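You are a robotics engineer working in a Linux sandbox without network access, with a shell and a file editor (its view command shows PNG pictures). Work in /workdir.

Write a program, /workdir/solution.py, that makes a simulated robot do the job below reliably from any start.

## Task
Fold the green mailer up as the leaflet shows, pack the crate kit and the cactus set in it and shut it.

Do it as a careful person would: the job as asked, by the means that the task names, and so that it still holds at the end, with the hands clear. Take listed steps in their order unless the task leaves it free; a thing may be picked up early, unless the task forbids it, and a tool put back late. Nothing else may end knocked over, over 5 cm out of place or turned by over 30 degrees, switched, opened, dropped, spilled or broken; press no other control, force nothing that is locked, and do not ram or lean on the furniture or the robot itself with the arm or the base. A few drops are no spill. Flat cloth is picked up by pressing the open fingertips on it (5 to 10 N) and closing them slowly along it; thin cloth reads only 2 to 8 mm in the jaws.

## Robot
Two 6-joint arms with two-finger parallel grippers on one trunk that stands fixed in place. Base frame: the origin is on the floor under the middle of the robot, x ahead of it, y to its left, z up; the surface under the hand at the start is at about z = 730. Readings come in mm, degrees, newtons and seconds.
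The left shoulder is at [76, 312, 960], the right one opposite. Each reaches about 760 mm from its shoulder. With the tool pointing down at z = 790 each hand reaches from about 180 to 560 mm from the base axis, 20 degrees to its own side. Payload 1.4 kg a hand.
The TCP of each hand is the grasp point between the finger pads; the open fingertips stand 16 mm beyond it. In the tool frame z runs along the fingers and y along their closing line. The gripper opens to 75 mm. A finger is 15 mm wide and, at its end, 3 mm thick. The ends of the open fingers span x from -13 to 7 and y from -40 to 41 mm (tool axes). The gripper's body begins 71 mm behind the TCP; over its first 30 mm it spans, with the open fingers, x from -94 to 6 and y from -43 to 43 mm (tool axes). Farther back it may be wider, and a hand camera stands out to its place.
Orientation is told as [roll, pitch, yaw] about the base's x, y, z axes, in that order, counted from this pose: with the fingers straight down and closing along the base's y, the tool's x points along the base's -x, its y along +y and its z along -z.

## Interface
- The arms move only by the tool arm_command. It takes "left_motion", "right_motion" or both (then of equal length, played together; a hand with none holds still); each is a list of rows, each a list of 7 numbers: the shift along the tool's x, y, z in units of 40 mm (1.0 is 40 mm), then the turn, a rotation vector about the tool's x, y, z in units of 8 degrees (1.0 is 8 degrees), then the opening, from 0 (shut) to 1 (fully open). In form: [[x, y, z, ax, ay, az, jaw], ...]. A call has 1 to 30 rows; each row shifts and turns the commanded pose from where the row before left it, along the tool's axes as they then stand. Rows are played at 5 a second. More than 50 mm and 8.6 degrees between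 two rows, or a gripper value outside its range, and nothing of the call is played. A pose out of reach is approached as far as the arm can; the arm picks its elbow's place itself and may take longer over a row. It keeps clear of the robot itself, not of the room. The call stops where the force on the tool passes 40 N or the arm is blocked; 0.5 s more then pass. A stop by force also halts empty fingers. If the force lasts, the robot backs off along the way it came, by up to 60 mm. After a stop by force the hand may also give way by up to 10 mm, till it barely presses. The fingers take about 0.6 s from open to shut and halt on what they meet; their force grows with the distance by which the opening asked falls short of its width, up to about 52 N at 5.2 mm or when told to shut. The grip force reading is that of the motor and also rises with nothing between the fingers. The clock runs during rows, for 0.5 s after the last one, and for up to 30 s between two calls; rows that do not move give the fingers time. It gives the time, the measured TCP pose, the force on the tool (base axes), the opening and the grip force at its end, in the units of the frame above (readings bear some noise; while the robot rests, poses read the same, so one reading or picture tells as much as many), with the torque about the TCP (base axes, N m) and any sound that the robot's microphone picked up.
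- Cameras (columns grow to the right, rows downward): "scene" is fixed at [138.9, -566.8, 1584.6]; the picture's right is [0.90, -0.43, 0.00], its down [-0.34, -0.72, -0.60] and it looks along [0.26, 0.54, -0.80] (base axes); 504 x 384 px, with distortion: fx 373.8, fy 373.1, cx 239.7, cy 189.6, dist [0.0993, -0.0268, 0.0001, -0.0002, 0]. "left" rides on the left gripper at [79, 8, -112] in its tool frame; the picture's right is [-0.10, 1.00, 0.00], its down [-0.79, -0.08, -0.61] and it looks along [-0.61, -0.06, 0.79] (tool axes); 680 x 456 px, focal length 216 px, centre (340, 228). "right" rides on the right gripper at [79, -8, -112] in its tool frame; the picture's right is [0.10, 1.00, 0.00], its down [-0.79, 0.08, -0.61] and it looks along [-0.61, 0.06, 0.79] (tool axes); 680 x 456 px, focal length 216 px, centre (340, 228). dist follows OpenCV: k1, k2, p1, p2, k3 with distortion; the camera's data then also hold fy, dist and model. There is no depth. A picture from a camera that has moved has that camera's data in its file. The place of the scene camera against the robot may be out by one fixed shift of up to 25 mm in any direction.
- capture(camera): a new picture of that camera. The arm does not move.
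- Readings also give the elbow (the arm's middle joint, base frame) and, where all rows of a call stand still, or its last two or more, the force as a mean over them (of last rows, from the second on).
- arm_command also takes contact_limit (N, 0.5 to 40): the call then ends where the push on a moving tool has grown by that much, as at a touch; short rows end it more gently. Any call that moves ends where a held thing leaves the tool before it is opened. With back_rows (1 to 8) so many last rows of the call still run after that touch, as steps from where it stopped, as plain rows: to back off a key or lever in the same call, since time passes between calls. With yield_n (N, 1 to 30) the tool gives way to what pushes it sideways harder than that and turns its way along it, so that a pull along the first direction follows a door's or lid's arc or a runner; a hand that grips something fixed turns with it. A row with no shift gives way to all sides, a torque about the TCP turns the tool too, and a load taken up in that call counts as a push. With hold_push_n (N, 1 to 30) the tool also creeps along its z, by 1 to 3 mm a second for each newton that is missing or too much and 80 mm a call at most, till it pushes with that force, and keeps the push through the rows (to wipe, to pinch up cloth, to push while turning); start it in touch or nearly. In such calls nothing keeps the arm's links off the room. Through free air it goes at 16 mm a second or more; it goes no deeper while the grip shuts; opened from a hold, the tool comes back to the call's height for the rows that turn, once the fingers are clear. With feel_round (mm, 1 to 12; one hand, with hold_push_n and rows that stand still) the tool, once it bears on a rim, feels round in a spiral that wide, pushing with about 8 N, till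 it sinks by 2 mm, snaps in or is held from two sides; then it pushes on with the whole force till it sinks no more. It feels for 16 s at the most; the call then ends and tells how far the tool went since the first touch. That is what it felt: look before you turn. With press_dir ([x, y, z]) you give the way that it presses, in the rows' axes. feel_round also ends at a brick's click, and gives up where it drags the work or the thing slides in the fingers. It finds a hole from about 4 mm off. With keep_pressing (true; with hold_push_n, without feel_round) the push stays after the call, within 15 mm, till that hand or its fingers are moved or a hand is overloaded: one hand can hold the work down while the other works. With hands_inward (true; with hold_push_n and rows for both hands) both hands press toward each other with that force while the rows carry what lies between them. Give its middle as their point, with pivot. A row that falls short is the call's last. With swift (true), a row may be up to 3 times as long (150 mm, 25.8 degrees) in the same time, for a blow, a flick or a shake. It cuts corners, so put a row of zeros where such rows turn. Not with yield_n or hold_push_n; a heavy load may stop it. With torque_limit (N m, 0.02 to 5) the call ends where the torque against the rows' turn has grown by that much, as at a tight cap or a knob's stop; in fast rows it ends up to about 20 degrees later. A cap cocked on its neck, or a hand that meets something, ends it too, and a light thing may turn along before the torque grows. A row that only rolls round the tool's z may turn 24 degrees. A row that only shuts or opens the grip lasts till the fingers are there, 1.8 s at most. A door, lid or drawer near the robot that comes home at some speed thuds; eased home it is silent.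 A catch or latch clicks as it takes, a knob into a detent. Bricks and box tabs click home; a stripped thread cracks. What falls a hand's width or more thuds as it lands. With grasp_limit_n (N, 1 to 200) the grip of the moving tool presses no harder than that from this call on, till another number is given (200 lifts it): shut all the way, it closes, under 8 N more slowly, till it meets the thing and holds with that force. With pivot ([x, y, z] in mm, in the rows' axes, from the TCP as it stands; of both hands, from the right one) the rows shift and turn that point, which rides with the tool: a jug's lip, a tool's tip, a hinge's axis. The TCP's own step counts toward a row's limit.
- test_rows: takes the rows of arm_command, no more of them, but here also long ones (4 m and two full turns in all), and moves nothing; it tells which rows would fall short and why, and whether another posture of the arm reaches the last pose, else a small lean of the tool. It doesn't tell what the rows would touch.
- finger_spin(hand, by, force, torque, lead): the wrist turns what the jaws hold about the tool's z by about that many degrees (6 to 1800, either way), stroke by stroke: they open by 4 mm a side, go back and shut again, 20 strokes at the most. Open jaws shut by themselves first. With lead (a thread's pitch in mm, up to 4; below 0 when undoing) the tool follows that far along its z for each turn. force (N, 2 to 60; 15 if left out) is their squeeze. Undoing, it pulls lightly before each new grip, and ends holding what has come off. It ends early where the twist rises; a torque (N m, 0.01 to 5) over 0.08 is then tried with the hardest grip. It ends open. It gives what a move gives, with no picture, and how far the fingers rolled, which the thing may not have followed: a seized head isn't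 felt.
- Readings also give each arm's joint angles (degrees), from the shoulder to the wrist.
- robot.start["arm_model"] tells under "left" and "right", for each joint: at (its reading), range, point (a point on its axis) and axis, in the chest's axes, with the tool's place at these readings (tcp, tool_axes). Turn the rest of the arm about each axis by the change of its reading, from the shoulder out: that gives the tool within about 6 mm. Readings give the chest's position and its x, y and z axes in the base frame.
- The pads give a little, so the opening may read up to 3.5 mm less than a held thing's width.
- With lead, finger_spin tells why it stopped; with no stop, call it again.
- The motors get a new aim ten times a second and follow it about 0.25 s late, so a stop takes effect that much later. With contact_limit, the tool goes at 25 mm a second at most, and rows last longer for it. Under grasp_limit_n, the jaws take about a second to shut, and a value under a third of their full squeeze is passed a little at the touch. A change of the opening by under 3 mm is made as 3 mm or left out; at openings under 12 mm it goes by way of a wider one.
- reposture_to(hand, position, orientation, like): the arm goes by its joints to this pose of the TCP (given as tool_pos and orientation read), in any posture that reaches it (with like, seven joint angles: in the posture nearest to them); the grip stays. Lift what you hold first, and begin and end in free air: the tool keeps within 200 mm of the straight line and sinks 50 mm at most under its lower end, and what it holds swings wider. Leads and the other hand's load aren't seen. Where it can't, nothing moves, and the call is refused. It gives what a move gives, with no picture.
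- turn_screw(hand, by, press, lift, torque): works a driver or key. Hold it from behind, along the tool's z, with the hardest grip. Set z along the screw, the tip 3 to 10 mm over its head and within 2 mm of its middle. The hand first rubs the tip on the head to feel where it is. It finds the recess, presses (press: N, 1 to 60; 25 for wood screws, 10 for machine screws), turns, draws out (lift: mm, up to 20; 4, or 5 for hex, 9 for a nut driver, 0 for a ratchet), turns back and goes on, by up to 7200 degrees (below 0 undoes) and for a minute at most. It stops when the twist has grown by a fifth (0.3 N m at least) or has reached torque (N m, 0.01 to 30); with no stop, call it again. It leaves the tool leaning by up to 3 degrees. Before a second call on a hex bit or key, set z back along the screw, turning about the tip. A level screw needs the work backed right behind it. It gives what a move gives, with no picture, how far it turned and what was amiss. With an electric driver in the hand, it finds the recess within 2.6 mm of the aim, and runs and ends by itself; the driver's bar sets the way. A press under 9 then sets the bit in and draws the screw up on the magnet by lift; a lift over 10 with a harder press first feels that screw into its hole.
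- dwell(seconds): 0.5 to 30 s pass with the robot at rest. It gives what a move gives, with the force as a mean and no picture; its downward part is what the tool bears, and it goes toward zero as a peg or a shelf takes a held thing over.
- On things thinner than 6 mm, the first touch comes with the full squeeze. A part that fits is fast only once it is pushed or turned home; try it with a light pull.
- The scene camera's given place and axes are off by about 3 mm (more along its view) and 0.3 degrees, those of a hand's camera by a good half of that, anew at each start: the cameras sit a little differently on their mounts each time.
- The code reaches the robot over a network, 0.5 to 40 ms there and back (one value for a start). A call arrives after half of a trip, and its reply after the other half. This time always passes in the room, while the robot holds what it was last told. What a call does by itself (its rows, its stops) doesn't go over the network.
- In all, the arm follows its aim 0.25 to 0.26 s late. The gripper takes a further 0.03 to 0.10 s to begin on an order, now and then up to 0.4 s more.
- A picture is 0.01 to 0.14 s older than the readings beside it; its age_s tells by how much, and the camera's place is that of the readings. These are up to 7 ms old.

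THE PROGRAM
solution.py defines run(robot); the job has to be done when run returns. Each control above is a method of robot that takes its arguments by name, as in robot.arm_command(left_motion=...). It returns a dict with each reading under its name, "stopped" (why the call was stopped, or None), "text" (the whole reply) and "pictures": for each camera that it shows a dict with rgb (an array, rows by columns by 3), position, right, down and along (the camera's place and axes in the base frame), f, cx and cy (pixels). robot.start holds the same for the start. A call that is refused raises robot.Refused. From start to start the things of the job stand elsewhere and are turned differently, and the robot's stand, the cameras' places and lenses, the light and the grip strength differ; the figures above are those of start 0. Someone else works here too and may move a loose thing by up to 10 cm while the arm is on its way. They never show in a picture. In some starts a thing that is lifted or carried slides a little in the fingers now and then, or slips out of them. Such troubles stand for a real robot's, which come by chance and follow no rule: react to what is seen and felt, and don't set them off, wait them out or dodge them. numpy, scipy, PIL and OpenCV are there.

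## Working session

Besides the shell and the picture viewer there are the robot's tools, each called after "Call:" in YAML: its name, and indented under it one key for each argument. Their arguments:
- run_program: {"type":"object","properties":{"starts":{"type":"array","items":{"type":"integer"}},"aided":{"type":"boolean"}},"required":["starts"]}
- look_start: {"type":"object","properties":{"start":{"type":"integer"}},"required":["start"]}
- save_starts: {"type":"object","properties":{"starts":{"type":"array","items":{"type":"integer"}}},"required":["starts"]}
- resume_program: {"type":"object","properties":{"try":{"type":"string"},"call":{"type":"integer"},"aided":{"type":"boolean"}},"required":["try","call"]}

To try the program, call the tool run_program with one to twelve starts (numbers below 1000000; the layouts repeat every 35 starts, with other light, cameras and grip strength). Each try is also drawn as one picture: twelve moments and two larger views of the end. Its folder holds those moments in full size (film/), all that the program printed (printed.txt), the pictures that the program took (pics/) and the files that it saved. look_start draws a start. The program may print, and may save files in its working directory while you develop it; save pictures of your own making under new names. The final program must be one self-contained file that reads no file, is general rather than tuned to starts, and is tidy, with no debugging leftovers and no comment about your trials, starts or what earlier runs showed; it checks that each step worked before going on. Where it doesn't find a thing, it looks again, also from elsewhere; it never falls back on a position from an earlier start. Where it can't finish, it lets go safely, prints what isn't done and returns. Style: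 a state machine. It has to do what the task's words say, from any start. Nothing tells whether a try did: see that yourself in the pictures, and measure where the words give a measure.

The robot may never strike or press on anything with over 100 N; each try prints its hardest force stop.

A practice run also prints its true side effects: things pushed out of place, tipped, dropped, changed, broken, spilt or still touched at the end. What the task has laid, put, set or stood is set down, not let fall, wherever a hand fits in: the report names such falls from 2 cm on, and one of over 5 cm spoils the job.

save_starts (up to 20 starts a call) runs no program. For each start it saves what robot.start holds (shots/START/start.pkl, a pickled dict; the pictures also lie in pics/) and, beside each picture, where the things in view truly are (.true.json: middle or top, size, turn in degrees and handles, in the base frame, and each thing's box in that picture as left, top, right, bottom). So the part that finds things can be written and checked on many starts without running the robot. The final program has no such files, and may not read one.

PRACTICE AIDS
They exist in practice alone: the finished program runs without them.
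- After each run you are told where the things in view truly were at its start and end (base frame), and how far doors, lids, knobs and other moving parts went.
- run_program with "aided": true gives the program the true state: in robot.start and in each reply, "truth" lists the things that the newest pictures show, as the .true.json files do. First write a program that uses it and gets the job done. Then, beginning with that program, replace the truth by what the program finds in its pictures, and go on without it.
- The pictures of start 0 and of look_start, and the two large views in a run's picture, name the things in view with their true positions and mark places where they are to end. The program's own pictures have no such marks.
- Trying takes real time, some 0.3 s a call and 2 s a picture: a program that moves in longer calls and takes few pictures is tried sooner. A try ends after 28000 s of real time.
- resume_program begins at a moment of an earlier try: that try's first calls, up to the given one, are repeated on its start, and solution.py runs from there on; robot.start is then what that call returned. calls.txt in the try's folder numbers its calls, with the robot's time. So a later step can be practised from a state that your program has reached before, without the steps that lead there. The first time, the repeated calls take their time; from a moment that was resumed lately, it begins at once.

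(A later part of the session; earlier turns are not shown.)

```bash
cd /workdir && cat src/a_core.py src/e_hand.py
```

```text
"""Folds a roll-end mailer, packs two small boxes in it and shuts it."""
import re
from collections import namedtuple
from contextlib import suppress
from functools import partial

import cv2
import numpy as np
from scipy.optimize import least_squares, minimize

# ---------------------------------------------------------------- geometry
TABLE_Z = 730.0
TIP = 16.0  # the fingertips stand this far beyond the TCP
DOWN = np.diag([-1.0, 1.0, -1.0])
EX, EY, EZ = np.eye(3)
HANDS = ("left", "right")


class Trouble(Exception):
    """A step that did not work."""


def vec(*a):
    return np.array(a, float)


def unit(v):
    v = np.asarray(v, float)
    return v / np.linalg.norm(v)


def rotv(v):
    """Rotation matrix of a rotation vector in radians."""
    return cv2.Rodrigues(np.asarray(v, float))[0]


def logm(R):
    return cv2.Rodrigues(np.ascontiguousarray(R))[0].ravel()


def turn(axis, deg):
    return rotv(np.asarray(axis, float) * np.radians(deg))


def from_rpy(r, p, y):
    return turn(EZ, y) @ turn(EY, p) @ turn(EX, r) @ DOWN


def to_rpy(R):
    M = R @ DOWN.T
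    return np.degrees([np.arctan2(M[2, 1], M[2, 2]), -np.arcsin(M[2, 0]), np.arctan2(M[1, 0], M[0, 0])])


def sin(deg):
    return np.sin(np.radians(deg))


def cos(deg):
    return np.cos(np.radians(deg))


def wrap(deg):
    return (deg + 180.0) % 360.0 - 180.0


def tool_frame(along, back):
    """Tool axes: fingers along `along`, the camera's side toward `back`."""
    z = unit(along)
    x = unit(np.asarray(back, float) - z * (z @ back))
    return np.column_stack([x, np.cross(z, x), z])


# ---------------------------------------------------------------- one arm
JOINTS = [0, 1, 3, 4, 5, 6]
GAIN = vec(80, 80, 80, 10, 10, 10)  # N m per radian
LAG = vec(0.17, 0.6, 0.3, 0.25, 0.35, 0.2)  # degrees that friction holds a joint back
# points on the gripper's body and its camera, from the fingertips; they keep ahead of or above the robot's stand
BODY = np.vstack([np.mgrid[-96:9:26, -46:47:23, -120:-84:35].reshape(3, -1).T, np.mgrid[6:103:24, -24:25:24, -160:-111:48].reshape(3, -1).T])
STAND_X, STAND_Z = 190.0, 880.0
# calibration: joint offsets, camera shift and turn, sag under weight, backlash
CAL_MEAN = np.r_[np.zeros(12), 0, 0.03, 0.08, 0.35, 0.1, 0, -0.12, np.zeros(5)]
CAL_SPREAD = np.r_[[2.0] * 6, [1.5] * 3, [0.2] * 3, 0.01, 0.03, 0.06, 0.2, 0.2, 0.01, [0.08] * 6]


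class Arm:
    """Kinematics of one arm, with the difference between read and true pose."""

    def __init__(self, start, side):
        model = start["arm_model"][side]
        chest = np.array(start["chest position"], float)
        self.side = side
        self.sign = 1 if side == "left" else -1
        self.q0 = np.array(model["at"])[JOINTS]
        self.limits = np.array(model["range"])[JOINTS]
        self.points = np.array(model["point"])[JOINTS] + chest
        self.axes = np.array([unit(a) for a in np.array(model["axis"])[JOINTS]])
        self.tcp0 = np.array(model["tcp"]) + chest
        u, _, vt = np.linalg.svd(np.array(model["tool_axes"]).T)
        self.rot0 = u @ vt
        self.cal = CAL_MEAN.copy()
        self.way = np.zeros(6)  # the way that each joint last went
        self.lag = LAG.copy()
        self.jaw = 1.0
        self.q = self.q0.copy()
        self.read(start)
        self.sync()

    def chain(self, q):
        R, t = np.eye(3), np.zeros(3)
        points, axes = np.zeros((6, 3)), np.zeros((6, 3))
        for i in range(6):
            points[i], axes[i] = R @ self.points[i] + t, R @ self.axes[i]
            step = rotv(self.axes[i] * np.radians(q[i] - self.q0[i]))
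            t = t + R @ (self.points[i] - step @ self.points[i])
            R = R @ step
        return R @ self.tcp0 + t, R @ self.rot0, points, axes

    def fk(self, q):
        return self.chain(q)[:2]

    def ik(self, p, R, q=None):
        """Joint angles for a TCP pose, or None."""
        if q is None:
            d = p - self.points[0]
            q = vec(-self.sign * np.degrees(np.arctan2(d[1], d[0])), 45, 70, 50, 90, 0)
            Rq = self.fk(q)[1]
            q[5] = self.sign * np.degrees(np.arctan2(R[:, 0] @ Rq[:, 1], R[:, 0] @ Rq[:, 0])) * (Rq[:, 2] @ self.chain(q)[3][5]) * self.sign
        q = np.array(q, float)
        for _ in range(40):
            pc, Rc, points, axes = self.chain(q)
            err = np.r_[p - pc, 200 * logm(R @ Rc.T)]
            if np.abs(err).max() < 0.02:
                return q
            jac = np.vstack([np.cross(axes, pc - points).T, 200 * axes.T])
            dq = np.degrees(np.linalg.solve(jac.T @ jac + 25 * np.eye(6), jac.T @ err))
            q = q + dq * min(1.0, 25 / np.abs(dq).max())
        return None

    def margin(self, q):
        """Degrees from the nearest joint limit."""
        if q is None:
            return -99.0
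        return min((q - self.limits[:, 0]).min(), (self.limits[:, 1] - q).min())

    def weight_torque(self, q):
        p, R, pts, axes = self.chain(q)
        middles = [(pts[1] + pts[2]) / 2, (pts[2] + pts[3]) / 2, pts[4], p - R @ vec(40, 0, 110)]
        torque = np.zeros(6)
        for middle, kg, n in zip(middles, (1.3, 1.0, 0.8, 0.7), (2, 3, 4, 6)):
            d = middle - pts[:n]
            torque[:n] += 0.0098 * kg * (d[:, 0] * axes[:n, 1] - d[:, 1] * axes[:n, 0])
        return torque

    def slack(self, q, way, cal=None, torque=None):
        """True minus read joint angles."""
        cal = self.cal if cal is None else cal
        torque = self.weight_torque(q) if torque is None else torque
        return cal[:6] + cal[12:18] * torque + cal[18:24] * way

    def read(self, reply):
        s = self.side
        self.read_pose = np.array(reply[s + "_tool_pos"], float), from_rpy(*reply[s + "_orientation"])
        rough = np.array(reply[s + "_joint angles"], float)[JOINTS]
        fine = self.ik(*self.read_pose, rough)
        self.q = rough if fine is None else (rough + fine) / 2
        self.gap = reply[s + "_finger_gap"]
        self.force = np.array(reply[s + "_wrist_force"], float)

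    def sync(self):
        """Takes the commanded pose to be where the arm is."""
        self.cmd = self.read_pose
        self.q_cmd = self.q.copy()
        self.q_aim = self.q.copy()
        self.push = np.zeros(4)
        self.trim = np.zeros(6)  # how far the commands lead, to bear an unforeseen load

    def pose(self):
        """True place of the fingertips and the tool's axes."""
        return self.pose_at(self.q)

    def pose_at(self, q):
        p, R = self.fk(q + self.slack(q, self.way))
        return p + TIP * R[:, 2], R

    def aim(self):
        return self.pose_at(self.q_aim)

    def hulls(self, whole):
        """Corner points of convex pieces that enclose the hand, or the whole arm."""
        tip, R = self.pose()

        def slab(x0, x1, y0, y1, z):
            return [tip + R @ vec(x, y, -z) for x in (x0, x1) for y in (y0, y1)]

        half = self.gap / 2
        out = [slab(-96, 8, -46, 46, 85) + slab(-96, 8, -46, 46, 120), slab(-80, -8, -36, 36, 120) + slab(-80, -8, -36, 36, 175)]
        for s in (-1, 1):
            knee = slab(-28, 7, s * half, s * (half + 13), 35)
            out += [slab(-8, 7, s * half, s * (half + 4), -1) + knee, knee + slab(-90, 7, s * half * 0.3, s * (half * 0.3 + 34), 85)]
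        if self.jaw == 0 and self.gap > 30:  # a pack in the fingers
            out.append(slab(-52, 52, -half - 3, half + 3, -28) + slab(-52, 52, -half - 3, half + 3, 30))
        if whole:
            out.append(slab(-20, 102, -24, 24, 112) + slab(-20, 102, -24, 24, 160))
            joints = self.chain(self.q + self.cal[:6])[2]
            ball = 55 * np.vstack([np.eye(3), -np.eye(3), np.mgrid[-1:2:2, -1:2:2, -1:2:2].reshape(3, -1).T * 0.58])
            out += [np.vstack([a + ball, b + ball]) for a, b in zip(joints, joints[1:])]
        return [np.array(points) for points in out]

    def solve(self, tip, R, q=None):
        """Joint readings at which the fingertips truly have this pose, or None."""
        q = self.ik(tip - TIP * R[:, 2], R, q)
        if q is None:
            return None
        return q - self.slack(q - self.slack(q, self.way), self.way)

    def reach(self, tip, R):
        """How much room a pose leaves to the joints' limits, to a straight elbow, to the table and to the stand."""
        q, (x, _, z) = self.solve(tip, R), (tip + BODY @ R.T).T
        if q is None:
            return -99.0
        return min(self.margin(q), q[2] / 3, z.min() - TABLE_Z, np.maximum(x - STAND_X, z - STAND_Z).min() / 2)

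    def reaching(self, tip, pitch=0.0, twist=np.eye(3)):
        """Tool axes that point away from the shoulder, pitched no farther than it takes to get there; or None."""
        bearing = np.degrees(np.arctan2(*(tip - self.points[0])[1::-1]))
        tools = (turn(EZ, bearing) @ turn(EY, pitch - more) @ twist @ DOWN for more in range(0, 65, 5))
        return next((R for R in tools if self.reach(tip, R) > 8), None)

    def row(self, q, push, jaw):
        """The next row: aims at joint angles q, ahead of friction, pushing with `push` newtons."""
        self.way = np.clip(self.way + (q - self.q_aim) / 0.1, -1, 1)
        self.q_aim, self.push, self.jaw = q, push, jaw
        return self.row_to(q + self.way * self.lag + self.trim + self.wind_up(q, push))

    def wind_up(self, q, push):
        if not push.any():
            return np.zeros(6)
        p, R, points, axes = self.chain(q)
        spot = p + TIP * R[:, 2] + push[3] * R[:, 1]
        return np.degrees(np.cross(axes, spot - points) @ push[:3] / 1000 / GAIN)

    def row_to(self, q_cmd):
        q_cmd = np.clip(q_cmd, self.limits[:, 0] + 0.5, self.limits[:, 1] - 0.5)
        p0, R0 = self.cmd
        p, R = self.fk(q_cmd)
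        shift, spin = R0.T @ (p - p0), np.degrees(logm(R0.T @ R))
        share = min(1.0, 49 / max(np.linalg.norm(shift), 1e-9), 8.5 / max(np.linalg.norm(spin), 1e-9))
        shift, spin = shift * share, spin * share
        self.cmd = p0 + R0 @ shift, R0 @ rotv(np.radians(spin))
        self.q_cmd = q_cmd
        return [float(x) for x in (*(shift / 40), *(spin / 8), self.jaw)]

    def learn_lag(self):
        """At rest in free air: notes how far each joint stays behind its command."""
        seen = np.clip((self.q_cmd - self.q) * self.way, 0.4 * LAG, 1.8 * LAG)
        moved = (np.abs(self.way) > 0.99) & (np.abs(self.q_aim - self.q) < 0.8)
        self.lag += 0.15 * moved * (seen - self.lag)

    def mend_row(self):
        """A row that takes out what is left between aim and reading."""
        err = self.q_aim - self.q
        q_cmd = self.q_cmd.copy()
        for j in np.flatnonzero(np.abs(err) > vec(0.06, 0.06, 0.07, 0.12, 0.15, 0.3)):
            way = np.sign(err[j])
            if way * (self.q_cmd[j] - self.q[j]) > 0.5 * self.lag[j]:
                q_cmd[j] += err[j]
            else:
                q_cmd[j] = self.q_aim[j] + 0.9 * way * self.lag[j]
            self.way[j] = way
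        return self.row_to(q_cmd)


class Way:
    """A waypoint: fingertips' place, tool axes, and how to get there."""

    def __init__(self, tip=None, R=None, jaw=None, push=None, speed=30.0, rows=1, joints=False):
        self.tip, self.R, self.jaw, self.push = tip, R, jaw, push
        self.speed, self.rows, self.joints = speed, rows, joints


# ---------------------------------------------------------------- both arms
class Rig:
    """Plays waypoints on both arms."""

    def __init__(self, robot):
        self.robot = robot
        self.reply = robot.start
        self.arm = {side: Arm(robot.start, side) for side in HANDS}
        self.clicks = 0
        self.scene_mend = None

    def plan(self, arm, ways):
        """Joint angles, push and opening for each row of a list of waypoints."""
        steps = []
        q, push, jaw = arm.q_aim, arm.push, arm.jaw
        tip, R = arm.aim()
        for way in ways:
            tip1 = tip if way.tip is None else np.asarray(way.tip, float)
            R1 = R if way.R is None else way.R
            push1 = push if way.push is None else np.r_[way.push, 0.0][:4]
            jaw1 = jaw if way.jaw is None else way.jaw
            spin = logm(R.T @ R1)
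            n = max(way.rows, np.linalg.norm(tip1 - tip) / way.speed,
                    np.degrees(np.linalg.norm(spin)) / min(7.0, way.speed * 0.6))
            q_from, q_to = q, arm.solve(tip1, R1) if way.joints else None
            if way.joints:
                if arm.margin(q_to) < 1:
                    raise Trouble("the %s hand cannot reach %s" % (arm.side, np.round(tip1)))
                poses = [arm.fk(q + (q_to - q) * k / 8) for k in range(9)]
                n = max([n] + [8 * max(np.linalg.norm(b[0] - a[0]) / way.speed,
                                       np.degrees(np.linalg.norm(logm(a[1].T @ b[1]))) / 7)
                               for a, b in zip(poses, poses[1:])])
            n = int(np.ceil(n - 1e-6))
            for k in range(1, n + 1):
                s = k / n
                if way.joints:
                    q = q_from + (q_to - q_from) * s
                elif way.tip is not None or way.R is not None:
                    q = arm.solve(tip + (tip1 - tip) * s, R @ rotv(spin * s), q)
                    if arm.margin(q) < 0.5:
                        raise Trouble("the %s hand cannot reach %s" % (arm.side, np.round(tip1)))
                steps.append((q, push + (push1 - push) * s, jaw + (jaw1 - jaw) * s))
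            tip, R, push, jaw = tip1, R1, push1, jaw1
        return steps

    def take_in(self, reply):
        self.reply = reply
        self.clicks += reply["text"].count("click")
        for arm in self.arm.values():
            arm.read(reply)

    def send(self, rows, carrying=False, **options):
        """Plays rows and tells how many were done: fewer if the fingers lost touch or a pose was just missed."""
        self.take_in(self.robot.arm_command(**{side + "_motion": r for side, r in rows.items()}, **options))
        stop, text = self.reply["stopped"], self.reply["text"]
        short = re.search(r"row (\d+):[^)]*short by ([\d.]+) mm and ([\d.]+)", text)
        if not stop and not short:
            return max(len(r) for r in rows.values())
        if not stop:
            for side in HANDS:
                (self.halt if side in rows else self.anchor)(side)
            if max(float(short[2]), float(short[3])) > 7:
                raise Trouble("a pose is out of reach")
            return int(short[1])
        for arm in self.arm.values():  # a stop resets the commanded poses of both arms
            arm.cmd = arm.read_pose
        for side in rows:
            self.arm[side].sync()
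        if carrying or "left the tool" not in stop:
            raise Trouble("a move was cut short: " + stop)
        for side in set(HANDS) - set(rows):
            self.send({side: [self.arm[side].row_to(self.arm[side].q_cmd) for _ in range(3)]})
        return int(re.search(r"stopped in row (\d+)", text + "stopped in row 1")[1]) - 1

    def move(self, left=(), right=(), free=False, **options):
        """Plays the waypoints; `free` says that the hands end in free air, `carrying` that a thing must stay in them."""
        plans = {side: self.plan(self.arm[side], ways) for side, ways in zip(HANDS, (left, right)) if ways}
        first, total, stops = 0, max(len(p) for p in plans.values()), 0
        while first < total:
            count = min(30, total - first)
            rows = {}
            for side, steps in plans.items():
                arm = self.arm[side]
                if first < len(steps):
                    part = [arm.row(*step) for step in steps[first:first + count]]
                    rows[side] = part + [[0.0] * 6 + [arm.jaw]] * (count - len(part))
            done = self.send(rows, **options)
            first, stops = first + done, stops + (done < count)
            if stops > 10:
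                raise Trouble("a move keeps being cut short")
        if free:
            for side in plans:
                self.arm[side].learn_lag()

    def go(self, side, *ways, **options):
        self.move(**{side: ways}, **options)

    def settle(self, *sides, within=0.8, tries=3):
        """In free air: corrects until the fingertips are where they were aimed."""
        for _ in range(tries):
            off = [s for s in sides if np.linalg.norm(self.arm[s].pose()[0] - self.arm[s].aim()[0]) > within]
            if not off:
                return
            self.send({s: [self.arm[s].mend_row()] for s in off})

    def anchor(self, side):
        """Gives the commanded pose outright, since rows only tell its changes and their errors add up."""
        place, R = self.arm[side].cmd
        with suppress(self.robot.Refused):
            self.take_in(self.robot.reposture_to(hand=side, position=place.tolist(), orientation=to_rpy(R).tolist(),
                                                 like=self.reply[side + "_joint angles"]))

    def halt(self, side):
        """Lets an arm stay where it is, without pushing."""
        self.arm[side].sync()
        self.anchor(side)

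    def wait(self, seconds):
        self.take_in(self.robot.dwell(seconds=seconds))

    def picture(self, name):
        return self.robot.capture(camera=name)["pictures"][name]

    def look(self, name):
        return View(name, self.picture(name), self.arm, self.scene_mend)


# ---------------------------------------------------------------- a hand at work on the mailer
OPEN = 75.0
NO_PUSH = (0, 0, 0)


def lean(pitch=0.0, roll=0.0, spin=0.0):
    """Tool axes in a hand's own box axes: the body leans to the front by pitch and outward by roll;
    spin takes the camera from the front to the outside."""
    return turn(EY, roll) @ turn(EX, pitch) @ turn(EZ, spin) @ tool_frame(-EZ, -EY)


def heel(R):
    """How far a fingertip's lowest corner lies under its middle."""
    return 6.0 * abs(R[2, 0]) + 3.0 * abs(R[2, 1])


def bear(R, force):
    """A push on the table that leans a little the way the fingers point, which the wrist bears more stiffly."""
    return force * vec(0.4 * R[0, 2], 0.4 * R[1, 2], -1)


class Hand:
    """Moves one arm in the mailer's axes, with u counted toward the arm's own side."""

    def __init__(self, rig, side, box):
        self.rig, self.side, self.box = rig, side, box
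        self.arm = rig.arm[side]
        self.flip = vec(SIGN[side], 1, 1)
        self.R, self.gap = lean(), OPEN
        self.rest = vec(270, self.arm.sign * 380, 900)

    def to(self, spot=None, R=None, gap=None, push=None, finger=0, shut=False, **how):
        """A waypoint for the fingertips' middle, or for the outer (1) or inner (-1) finger's pad."""
        self.R = self.R if R is None else R
        self.gap = self.gap if gap is None else gap
        way = Way(jaw=0.0 if shut else None if gap is None else min(1.0, gap / OPEN), **how)
        if spot is not None:
            way.tip = self.box.at(*(self.flip * (spot + self.R[:, 1] * finger * self.gap / 2)))
            way.R = self.box.R @ (self.flip[:, None] * self.R * vec(1, self.flip[0], 1))
        if push is not None:
            way.push = np.r_[self.box.toward(*(self.flip * push)), -self.flip[0] * finger * self.gap / 2]
        return way

    def on(self, name, u, v, off=0.0, angles=()):
        """A point `off` mm outside a panel's outer face, and the way into that face; u, v as on the flat blank."""
        R, p = Mailer((0, 0, 0), {**self.box.angle, **dict(angles)}).frames()[name]
        return self.flip * (R @ (self.flip * (u, v, -off)) + p - TABLE_Z * EZ), self.flip * R[:, 2]

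    def go(self, *ways, **options):
        self.rig.go(self.side, *ways, **options)

    def where(self, finger=0):
        tip, R = self.arm.pose()
        return self.flip * self.box.local(tip - R[:, 1] * self.flip[0] * finger * self.arm.gap / 2)

    def axes(self):
        """The tool's true axes, in the hand's own box axes."""
        return self.flip[:, None] * (self.box.R.T @ self.arm.pose()[1]) * vec(1, self.flip[0], 1)

    def trace(self, ways, step=2):
        """Follows waypoints under load, leaning harder where the tool stays behind."""
        arm = self.arm
        for k in range(0, len(ways), step):
            self.go(*ways[k:k + step])
            most = np.degrees(vec(3.0, 3.0, 3.0, 1.2, 1.0, 0.4) / GAIN)
            arm.trim = np.clip(arm.trim + 0.6 * (arm.q_aim - arm.q), -most, most)

    def follow(self, ways, within=5.0, tries=3):
        """Goes from waypoint to waypoint under load, each till it is reached; tells how far off the last one it is."""
        for way in ways:
            for _ in range(tries):
                self.trace([way])
                off = np.linalg.norm(self.arm.pose()[0] - way.tip)
                if off < within:
                    break
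        return off

    def ease(self):
        """Stops pushing."""
        self.arm.trim = np.zeros(6)
        self.go(self.to(push=NO_PUSH, rows=2))

    def rise(self, height):
        """Stops pushing and goes straight up to this height, if it is lower."""
        self.arm.trim = np.zeros(6)
        tip = self.arm.aim()[0]
        top = vec(*tip[:2], max(tip[2], TABLE_Z + height))
        return [Way(push=NO_PUSH, rows=2 if self.arm.push.any() else 1), Way(top, speed=15)]

    def back(self, distance):
        """A waypoint straight back along the fingers from where the hand is aimed."""
        tip, R = self.arm.aim()
        return Way(tip - distance * R[:, 2], speed=15)

    def travel(self, spot, R, gap, height, finger=0):
        """Waypoints up to a height, across, and to a place in free air."""
        over = self.to(vec(spot[0], spot[1], max(height, spot[2])), R, gap, finger=finger)
        over.joints = np.linalg.norm(over.tip - self.arm.aim()[0]) > 150
        return self.rise(height) + [over, self.to(spot, finger=finger, speed=15)]

    def press(self, u, v, R, gap, force, height=40):
        """Presses the card on the table."""
        w = CARD + heel(R)
        self.go(*self.travel(vec(u, v, w + 12), R, gap, height), self.to(vec(u, v, w), speed=5),
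                self.to(push=bear(R, force), rows=3))

    def parked(self):
        return np.linalg.norm(self.arm.aim()[0] - self.rest) < 30

    def park(self, height=120):
        if not self.parked():
            self.go(*self.rise(height), Way(self.rest, DOWN, joints=True), free=True, grasp_limit_n=200)
            self.rig.anchor(self.side)

    def peel(self, crease, way, length, R, top, press, ahead):
        """Raises a flat flap: one finger stands by its crease, the other pinches its edge, and the hand rolls.
        The hand presses down with `press` newtons and toward the crease with `ahead`."""
        way, inset = vec(*way, 0), 9.0
        axis, span = np.cross(way, EZ), length + inset
        foot = 1 if R[:, 1] @ way > 0 else -1
        pivot = vec(*crease, CARD + heel(R)) - inset * way
        level = turn(axis, -1 - np.degrees(CARD / span)) @ R
        push, stand = bear(R, press) - ahead * way, bear(R, press) - (ahead - 2) * way
        self.go(*self.travel(pivot + 6 * EZ, level, span + 6, 40, foot), free=True)
        self.rig.settle(self.side)
        self.go(self.to(pivot, finger=foot, speed=4), self.to(push=stand, finger=0.6 * foot, rows=3))
        self.go(self.to(pivot, gap=span, finger=foot, shut=True), self.to(push=push, finger=0.6 * foot, rows=6),
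                grasp_limit_n=0.5 * press)
        rep("pinch %.1f" % self.rig.reply[self.side + "_grasp_force"], self, finger=foot)
        ways = []
        for angle in (1.5, 3, 4.5, 6, 9, *np.linspace(14, top, 5)):
            chord = vec(inset + length * cos(angle), length * sin(angle))
            rolled = turn(axis, np.degrees(np.arctan2(*chord[::-1]))) @ level
            ways.append(self.to(pivot + EZ * 2 * sin(angle), rolled, np.hypot(*chord), push, foot, shut=True, speed=10))
        self.go(*ways)
        rep("rolled", self, finger=foot)
        if self.arm.gap > span - 16:
            self.rig.wait(4)
        self.go(self.to(push=stand, finger=foot, gap=min(OPEN, span + 8)), self.to(rows=3), self.to(push=NO_PUSH, rows=3),
                self.to(pivot + 45 * EZ, turn(axis, 0.5 * top) @ R, finger=foot, speed=15))
        self.go(self.to(), grasp_limit_n=200)
```

```bash
cd /workdir && cat src/f_job.py src/g_1.py
```

```text
# ---------------------------------------------------------------- the job
# Calibration views: shift from the blank's middle (ahead, to the own side, up), then roll, pitch and spin.
VIEWS = [(0, 110, 110, 0, -20, -60), (-20, 40, 60, 15, -20, -20), (0, -30, 70, -20, -25, 20),
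         (20, 20, 110, 0, -5, 60), (70, 60, 60, 25, -25, 50), (-50, 130, 50, -25, 0, 0), (40, 120, 130, 20, -35, -40)]
MIDDLE = (0, 60, 0)
WEIGHT, GYRATION = vec(0, 50, 0), 120.0  # where the flat blank's weight lies, and how widely it is spread
PUSHES = [(182, -51, 0, 1), (-182, 51, 0, -1), (75, 218, -1, 0), (-132, -72, 1, 0)]  # edges that turn it left, and the way to push
# Views in search of a pack: the hand's place (ahead, to its own side), pitch and opening, and the middle of what it searches.
SEARCHES = [(450, 230, -18, 1, (530, 170)), (560, 190, -35, 1, (640, 120)), (330, 230, -5, 0, (410, 170)), (520, 300, -25, 0, (600, 220))]
DEEP, SIDELONG = (28, 22), (42, 50)  # grips on the front wall: the fingertips' height, and the hand's lean
OVER_SIDE = vec(0, -24, 62)  # from where the hand comes down on a side wall
# A state of the job: what it does, the creases that it moves, the test that it worked, how often it may be tried,
# and whether the standing mailer has to be in the middle for it.
State = namedtuple("State", "name action ranges worked tries at_home", defaults=(None, None, 4, True))


class Job:
    def __init__(self, robot):
        self.rig = Rig(robot)
        self.mishaps = (Trouble, robot.Refused)
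        self.box = Mailer((420, 0, 0))
        self.packs, self.views = packs(), []
        self.edge = None  # the table surely reaches this near
        self.flat_place = self.home = None  # where both hands reach all of the flat blank, and of the standing mailer
        self.back_set, self.locked, self.packed = False, set(), []
        self.heard = 0  # clicks before the side now worked on was raised
        self.holder = None  # the hand that last held the mailer steady
        self.set_down = None  # while something is held aloft: the hand, and the waypoints that put it down
        self.left, self.right = (Hand(self.rig, side, self.box) for side in HANDS)

    def pair(self, side):
        """The hand on that side, and the other one."""
        return (self.left, self.right) if side == "left" else (self.right, self.left)

    def find(self):
        homes = {hand.side: [Way(hand.rest, DOWN, jaw=0, joints=True)] for hand in (self.left, self.right)}
        self.rig.move(**homes, free=True)
        self.rig.scene_mend = None
        view = self.rig.look("scene")
        self.box.search([view], 250, 180)
        share, first = self.box.fit([view]), Mailer(self.box.place)
        if share < LIKELY:
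            self.look_around()
        self.calibrate(first.place if share > SURE else None)
        after = Mailer(first.place)
        still = after.fit([View("scene", self.rig.picture("scene"), self.rig.arm)])
        note("stayed", first.place, after.place, share, still)
        if share > LIKELY and (still < 0.7 * share or np.abs((after.place - first.place) * (1, 1, 3)).max() > 10):
            raise Trouble("the blank moved while it was measured")
        self.edge = self.box.place[0] - 120
        nearest = np.clip(self.box.at(*MIDDLE)[0] - 15, 345, 365)  # nor is it pushed far beyond where it lay
        self.flat_place = vec(np.clip(self.edge + 65, nearest, 405), 0, -90)
        self.home = vec(np.clip(self.edge + 45, 402, 415), 0, -90)

    def look_around(self):
        """Searches the whole table for the mailer with the hands' cameras."""
        for hand in (self.left, self.right):
            hand.go(*hand.rise(170), Way(vec(400, 170 * hand.arm.sign, 930), from_rpy(0, -10, 0), joints=True), free=True)
            view, seen = self.rig.look(hand.side), Mailer((420, 0, 0), self.box.angle)
            hand.park()
            seen.search([view], 250, 180)
            if seen.fit([view]) > LIKELY:
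                self.box.place = seen.place
                return
        raise Trouble("the mailer is not in sight")

    def calibrate(self, rough):
        shots, touches = [], []
        for arm in self.rig.arm.values():
            arm.cal = CAL_MEAN.copy()
        for hand in (self.left, self.right):
            arm, s = hand.arm, hand.arm.sign
            for dx, dy, dz, roll, pitch, spin in VIEWS:
                tip = np.maximum(self.box.at(0, 0, dz), (350, -999, 0)) + vec(dx, s * dy, 0)
                R = arm.reaching(tip, pitch, turn(EX, s * roll) @ turn(EZ, s * spin))
                if R is None:
                    continue
                hand.go(Way(tip, R, joints=True), free=True)
                view, seen = self.rig.look(hand.side), Mailer(self.box.place)
                seen.search([view], 60, 12)
                matches = lock_on(view, seen)
                if matches:
                    shots.append((view, matches))
            self.box.place = calibrate(self.rig.arm, shots, touches, self.box.place, rough)
            if sum(view.arm is arm for view, _ in shots) < 4:
                raise Trouble("the %s camera's views of the blank do not agree" % hand.side)
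            for ahead, aside, spin in ((0, 40, -25), (-10, 110, 30)):
                spot = self.card_near(np.maximum(self.box.at(0, 0, 0), (350, -999, 0)) + vec(ahead, s * aside, 0))
                R = arm.reaching(spot + 30 * EZ, 0, turn(EZ, s * spin))
                if R is None:
                    continue
                hand.go(Way(spot + 30 * EZ, R, joints=True), Way(spot - 10 * EZ, speed=8))
                touches.append((hand.side, arm.q.copy(), arm.way.copy(), TABLE_Z + CARD + heel(R) - 0.25 * arm.force[2]))
                hand.go(Way(spot + 30 * EZ))
            hand.park(60)
        self.box.place = calibrate(self.rig.arm, shots, touches, self.box.place, rough)
        view = self.rig.look("scene")
        R, p = view.R, view.p
        seen = Mailer(self.box.place)
        seen.search([view], 60, 6)
        seen.fit([view])
        view.p = p + self.box.at(0, 0, 0) - seen.at(0, 0, 0)
        if lock_on(view, self.box, shift=15, tilt=1.5):
            self.rig.scene_mend = view.R @ R.T, view.p - p

    def card_near(self, point):
        """The nearest place that is well inside the flat blank."""
        u, v, _ = self.box.local(point)
        spots = [self.box.at(np.clip(u, -180, 180), np.clip(v, -25, 25), 0),
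                 self.box.at(np.clip(u, -55, 55), np.clip(v, -80, 220), 0)]
        return min(spots, key=lambda p: np.linalg.norm(p - point))

    def observe(self, cameras, ranges=(), shift=10.0):
        """Takes pictures and finds the mailer's place and the creases named in `ranges`."""
        self.views = views = [self.rig.look(name) for name in cameras]
        note("before", views=views, job=self, quiet=True)
        share = self.box.locate(views, dict(ranges), shift, SURE if len(views) > 1 else LIKELY + 0.05)
        note("seen", "".join(c[0] for c in cameras), share, job=self, ranges=ranges)
        return share

    def stroke(self, paths, costs, gap, press):
        """Slides the fingertips along the path on the table that suits best; gives the hand and the path's number."""
        choices = []
        for number, (path, cost) in enumerate(zip(paths, costs)):
            x, y, _ = np.transpose(path)
            cost += max(0.0, self.edge + 15 - x.min()) + 0.05 * max(0.0, np.abs(y).max() - 200) + 0.02 * abs(x[0] - 330)
            for hand in (self.left, self.right):
                for yaw in range(-90, 91, 45):
                    for pitch in (-30, -20, -10, 0, 10):
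                        R = from_rpy(0, pitch, yaw)
                        room = min(15, *(hand.arm.reach(p, R) for p in (path[0] + 40 * EZ, path[0], path[-1] + 40 * EZ)))
                        ease = room - 50 * (room < 4) - 0.1 * abs(pitch) - 0.03 * abs(yaw) + 0.01 * hand.arm.sign * y[0]
                        choices.append((ease - cost, len(choices), hand, R, number))
        _, _, hand, R, number = max(choices)
        path = [p + EZ * heel(R) for p in paths[number]]
        self.pair(hand.side)[1].park()
        push = np.r_[unit(path[-1] - path[0])[:2] * 0.35 * press, -press]
        hand.go(*hand.rise(40), Way(path[0] + 40 * EZ, R, jaw=gap / OPEN, joints=True), Way(path[0], speed=10),
                Way(push=(0, 0, -press), rows=3), *[Way(p, push=push, speed=8) for p in path[1:]], Way(rows=1))
        note("stroke", hand.side, number, to_rpy(R), path[0], path[-1], hand.arm.pose()[0])
        here = np.r_[hand.arm.pose()[0][:2], path[-1][2]]
        hand.go(Way(here, push=(0, 0, -0.7 * press), rows=2), Way(push=NO_PUSH, rows=2), Way(here + 30 * EZ, speed=15))
        return hand, number

    def drag(self, shift):
        """Drags the blank under two fingertips, which slip a little."""
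        shift = np.r_[shift, 0] * min(1.1, 90 / np.linalg.norm(shift))
        first = self.box.at(0, 10, CARD) - shift / 4
        hand, _ = self.stroke([[first, first + shift]], [0.0], 70, 12)
        self.box.place = self.box.place + shift * 0.75
        return hand

    def swing(self, spin, middle, doubts):
        """Turns the blank by pushing one of its edges, best one that takes its middle toward the place wanted."""
        box, paths, ends, s = self.box, [], [], np.sign(spin)
        for u, v, *way in PUSHES:
            spot, way = vec(s * u, v, 0), vec(s * way[0], way[1], 0)
            centre = box.at(*(WEIGHT + GYRATION ** 2 / np.cross(spot - WEIGHT, way)[2] * np.cross(EZ, way)))
            paths.append([centre + turn(EZ, t) @ (box.at(*spot) - centre) for t in np.linspace(-3 * s, spin + 2.5 * s, 5)])
            ends.append(Mailer(np.r_[(centre + turn(EZ, spin) @ (box.at(0, 0, 0) - centre))[:2], box.place[2] + spin]))
        hand, number = self.stroke(paths, doubts + [0.15 * np.linalg.norm(end.at(*MIDDLE) - middle) for end in ends], 0, 4)
        box.place = ends[number].place
        return hand, number

    def overlook(self, hand):
        """Finds the flat blank from above."""
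        x, y, _ = self.box.at(*MIDDLE)
        tip = vec(np.clip(x - 70, 340, 420), np.clip(y, -60, 60) + 60 * hand.arm.sign, TABLE_Z + 110)
        hand.go(Way(tip, hand.arm.reaching(tip, -10), joints=True), free=True)
        self.views = [self.rig.look(hand.side)]
        self.box.search(self.views, 48, 16)
        share = self.box.fit(self.views)
        note("moved", share, views=self.views, job=self)
        if share < SURE:
            raise Trouble("the blank is not where it was slid to")

    def bring(self, goal, slack=1):
        """Slides the flat blank to a place, turning it about its middle; wide turns are made midway between the packs."""
        between = np.clip(np.mean([pack.place[1] for pack in self.packs]), -110, 110)
        doubts = np.zeros(len(PUSHES))
        for _ in range(30):
            spin = wrap(goal[2] - self.box.place[2])
            middle = Mailer(goal).at(*MIDDLE) + EY * between * (abs(spin) > 45)
            shift = (middle - self.box.at(*MIDDLE))[:2]
            if np.linalg.norm(shift) > (40 if abs(spin) > 3 * slack else 12 * slack):
                self.overlook(self.drag(shift))
            elif abs(spin) > 3 * slack:
                hand, number = self.swing(np.clip(spin, -24, 24), middle, doubts)
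                self.overlook(hand)
                doubts[number] += 8 * (abs(wrap(goal[2] - spin - self.box.place[2])) < 0.3 * min(abs(spin), 24))
            else:
                return
        raise Trouble("the blank does not slide into place")

    def fold_front(self):
        if self.box.angle["front"] < 20:
            self.bring(self.flat_place, 2 if self.box.place[0] > 345 else 1)
        if self.box.angle["front"] < 11:
            self.peel_front()
        self.flip_front()

    def peel_front(self):
        actor, R = self.right, lean(0, 25, 90)
        self.left.park()
        actor.go(*actor.travel(vec(60, -80, 50), R, OPEN, 60), free=True)
        self.observe(["right"])
        ahead = np.interp(self.box.place[0], (335, 368), (6, 2))  # keeps the arm's aim off the robot's stand
        actor.peel((58, -HALF_V), (0, -1), FRONT_V - HALF_V, R, 48, 23, ahead)
        self.box.angle["front"] = 14
        self.observe(["right"], {"front": (0, 40)})
        if self.box.angle["front"] < 9:
            raise Trouble("the front wall does not lift")

    def flip_front(self):
        actor, holder, box = self.right, self.left, self.box
        R = lean(8, 28, 90)
        holder.press(60, 24, lean(3), OPEN, 24, 75)

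        def contact(angle):
            out, over = vec(0, -cos(angle), sin(angle)), vec(0, sin(angle), cos(angle))
            hinge = vec(60, -HALF_V, CARD / 2)
            if angle < 80:
                spot = hinge + 57.5 * out - 15 * EZ + vec(0, 2, 0)
                spot[2] = max(spot[2], heel(R) + 0.5)
            else:
                spot = hinge + 43 * out - 1.5 * over - EZ * heel(R) * cos(angle)
            return spot, 3.6 * over - out * np.interp(angle, (30, 60), (5, 0))

        first = box.angle["front"]
        spot, push = contact(first)
        actor.go(*actor.travel(spot + vec(0, -7, 0), R, OPEN, 45 + 0.5 * first, -1), actor.to(spot, finger=-1, speed=4),
                 actor.to(push=vec(0, 5, 0), finger=-1, rows=2))
        rep("at edge", actor, holder, finger=-1)
        angles = [t for t in (25, 35, 45, 55, 65, 80, 95, 110, 125, 136, 146) if t > first]
        actor.go(*[actor.to(spot, R, push=push, finger=-1, speed=8) for spot, push in map(contact, angles)])
        aim = angles[-1]
        for _ in range(5):  # as far as the ears let it go without bending back
            _, v, w = actor.where(-1)
            aim += np.clip(2 * (138.5 - np.degrees(np.arctan2(w - CARD / 2, -v - HALF_V))), -4, min(8, 166 - aim))
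            actor.go(actor.to(contact(aim)[0], finger=-1, rows=3))
        note("aim", aim)
        self.rig.wait(13)
        rep("held", actor, holder, finger=-1)
        box.angle["front"] = 85
        actor.go(*[actor.to(contact(t)[0], push=NO_PUSH, finger=-1, speed=12) for t in (140, 120, 100, 80)],
                 actor.to(vec(60, -75, 60), finger=-1))
        holder.park()
        actor.park()
```

```bash
cd /workdir && sed -n '/CK s2/,$p' runs/088_start224/log.txt | cut -c1-220 | head -70; ls runs/088_start224 runs/088_start224/film
```

```text
CK s2 slide the blank into place call 52 t 85 04:32 cpu 9
54 stroke right 0 [  0. -20.   0.] [490.6 -61.  735.1] [508.  -12.3 735.1] [499.9 -19.1 732.9]
57 moved 0.94 [516.2 -17.1  67.2]  ::  |505,-6,69
61 stroke left 1 [  0. -30.   0.] [527.1 175.4 733. ] [636.9 100.3 733. ] [527.4 169.5 722.5]
64 moved 0.99 [516.6 -18.9  66.9]  ::  |505,-6,69
66 stroke left 1 [  0. -30.   0.] [528.5 173.5 733. ] [637.8  97.8 733. ] [526.9 165.4 719.4]
69 moved 0.99 [516.3 -18.6  66.9]  ::  |505,-6,69
71 stroke left 1 [  0. -30.   0.] [528.  173.8 733. ] [637.5  98.3 733. ] [526.9 163.3 717.7]
74 moved 0.99 [515.9 -18.9  66.9]  ::  |505,-6,69
78 stroke right 0 [ 0. -0.  0.] [ 506.  -206.4  730. ] [ 367.5 -172.7  730. ] [ 385.8 -174.2  729.9]
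81 moved 0.98 [480.9  -3.1  45.2]  ::  |468,7,47
83 stroke right 0 [ 0. -0. 90.] [ 402.4 -173.7  730. ] [286.2 -91.1 730. ] [278.4 -89.1 725.5]
86 moved 0.96 [431.   20.9  20.2]  :: Lt=-2 Li=-2 |417,30,22
87 stroke right 0 [  0. -10.   0.] [412.6  47.1 734. ] [472.4 -20.2 734. ] [461.  -20.6 731.4]
90 moved 0.98 [471.3 -29.3  21.9]  ::  |460,-20,23
94 stroke left 2 [ 0. 10.  0.] [309.9 136.2 731. ] [430.3 196.5 731. ] [417.5 197.4 729.2]
97 moved 0.95 [492.9 -20.5   0. ]  ::  |481,-10,2
99 stroke left 2 [  0. -10.   0.] [404.6 193.1 731. ] [538.8 204.3 731. ] [497.9 204.1 726.7]
102 moved 0.99 [510.7 -27.6 -15.3]  ::  |498,-17,-14
106 stroke right 0 [  0. -20.   0.] [530.3 -13.9 735.1] [462.6 -30.  735.1] [462.6 -33.6 732.2]
109 moved 0.99 [459.8 -43.3 -17.1]  ::  |448,-33,-16
113 stroke left 2 [  0. -20.   0.] [438.6 187.  732.1] [570.1 158.  732.1] [450.2 185.9 726.7]
116 moved 0.95 [459.  -42.3 -17.4]  ::  |448,-33,-16
120 stroke right 3 [  0. -20.   0.] [ 577.4 -147.2  732.1] [ 437.9 -146.4  732.1] [ 443.  -150.7  731.5]
123 moved 1.00 [394.   -3.9 -40.2]  ::  |382,5,-39
124 stroke right 0 [ 0. -0.  0.] [391.6  11.  733. ] [427.1 -17.9 733. ] [421.9 -17.4 730.7]
127 moved 0.99 [420.5 -25.8 -39.5]  ::  |409,-16,-38
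131 stroke left 2 [  0. -30.   0.] [488.2 195.2 733. ] [598.9 118.4 733. ] [486.8 191.4 726.2]
134 moved 0.97 [420.6 -24.5 -39.7]  ::  |409,-16,-38
136 stroke left 2 [  0. -30.   0.] [489.3 196.3 733. ] [599.6 119.1 733. ] [488.6 191.5 726.4]
139 moved 0.98 [420.3 -25.1 -39.8]  ::  |409,-16,-38
141 stroke left 2 [  0. -30.   0.] [489.2 195.6 733. ] [599.5 118.2 733. ] [486.6 189.4 726.4]
144 moved 0.98 [420.8 -24.8 -39.7]  ::  |409,-16,-38
148 stroke right 1 [  0. -30.   0.] [601.8 -91.1 733. ] [ 498.1 -174.4  733. ] [ 499.6 -171.3  731.8]
151 moved 1.00 [378.1 -31.1 -65.4]  ::  |366,-22,-64
155 stroke left 2 [  0. -30. -45.] [535.8 138.  733. ] [601.7  20.6 733. ] [537.6 123.5 727.3]
158 moved 1.00 [378.1 -29.4 -65.6]  ::  |366,-22,-64
162 stroke right 1 [ 0. -0.  0.] [ 512. -168.  730.] [ 382.4 -197.7  730. ] [ 398.8 -197.5  729.6]
165 moved 0.98 [340.9 -18.2 -88. ]  ::  |328,-11,-86
166 stroke right 0 [ 0. -0.  0.] [333.2 -22.2 733. ] [403.8  -4.6 733. ] [334.2 -25.3 727.8]
169 moved 1.00 [322.  -24.3 -84.8]  ::  |309,-16,-84 tilt 1
170 stroke right 0 [ 0. -0. 45.] [310.  -28.4 733. ] [397.7  -8.5 733. ] [318.7 -32.  734.1]
   # 172 ['heard: thud']
173 moved 0.00 [435.8  38.6 -96.8]  ::  |217,-18,-87 tilt 124
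MISHAP the blank is not where it was slid to ['<lambda>', 'bring', 'overlook']
CK r182 RETRY the blank is not where it was slid to call 182 t 443 04:41 cpu 50
185 seen lrs 0.00 [435.8  38.6 -96.8]  ::  |217,-18,-87 tilt 123
MISHAP the mailer is not in sight ['survey', 'look_around']
CK r195 RETRY the mailer is not in sight call 195 t 461 04:41 cpu 54
198 seen lrs 0.00 [435.8  38.6 -96.8]  ::  |217,-18,-87 tilt 123
MISHAP the mailer is not in sight ['survey', 'look_around']
CK r208 RETRY the mailer is not in sight call 208 t 480 04:42 cpu 58
211 seen lrs 0.00 [435.8  38.6 -96.8]  ::  |217,-18,-87 tilt 123
MISHAP the mailer is not in sight ['survey', 'look_around']
CK r221 RETRY the mailer is not in sight call 221 t 498 04:43 cpu 61
GAVE UP slide the blank into place
runs/088_start224:
calls.txt
ck_r182.pkl
ck_r195.pkl
ck_r208.pkl
ck_r221.pkl
ck_s0.pkl
ck_s1.pkl
ck_s2.pkl
film
film.png
log.txt
ob_046.pkl
ob_050.pkl
ob_057.pkl
ob_064.pkl
ob_069.pkl
ob_074.pkl
ob_081.pkl
ob_086.pkl
ob_090.pkl
ob_097.pkl
ob_102.pkl
ob_109.pkl
ob_116.pkl
ob_123.pkl
ob_127.pkl
ob_134.pkl
ob_139.pkl
ob_144.pkl
ob_151.pkl
ob_158.pkl
ob_165.pkl
ob_169.pkl
ob_173.pkl
ob_185.pkl
ob_198.pkl
ob_211.pkl
pics
printed.txt
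solution.py

runs/088_start224/film:
00_0s.png
01_20s.png
02_42s.png
03_65s.png
04_85s.png
05_119s.png
06_166s.png
07_214s.png
08_268s.png
09_348s.png
10_430s.png
11_499s.png
```

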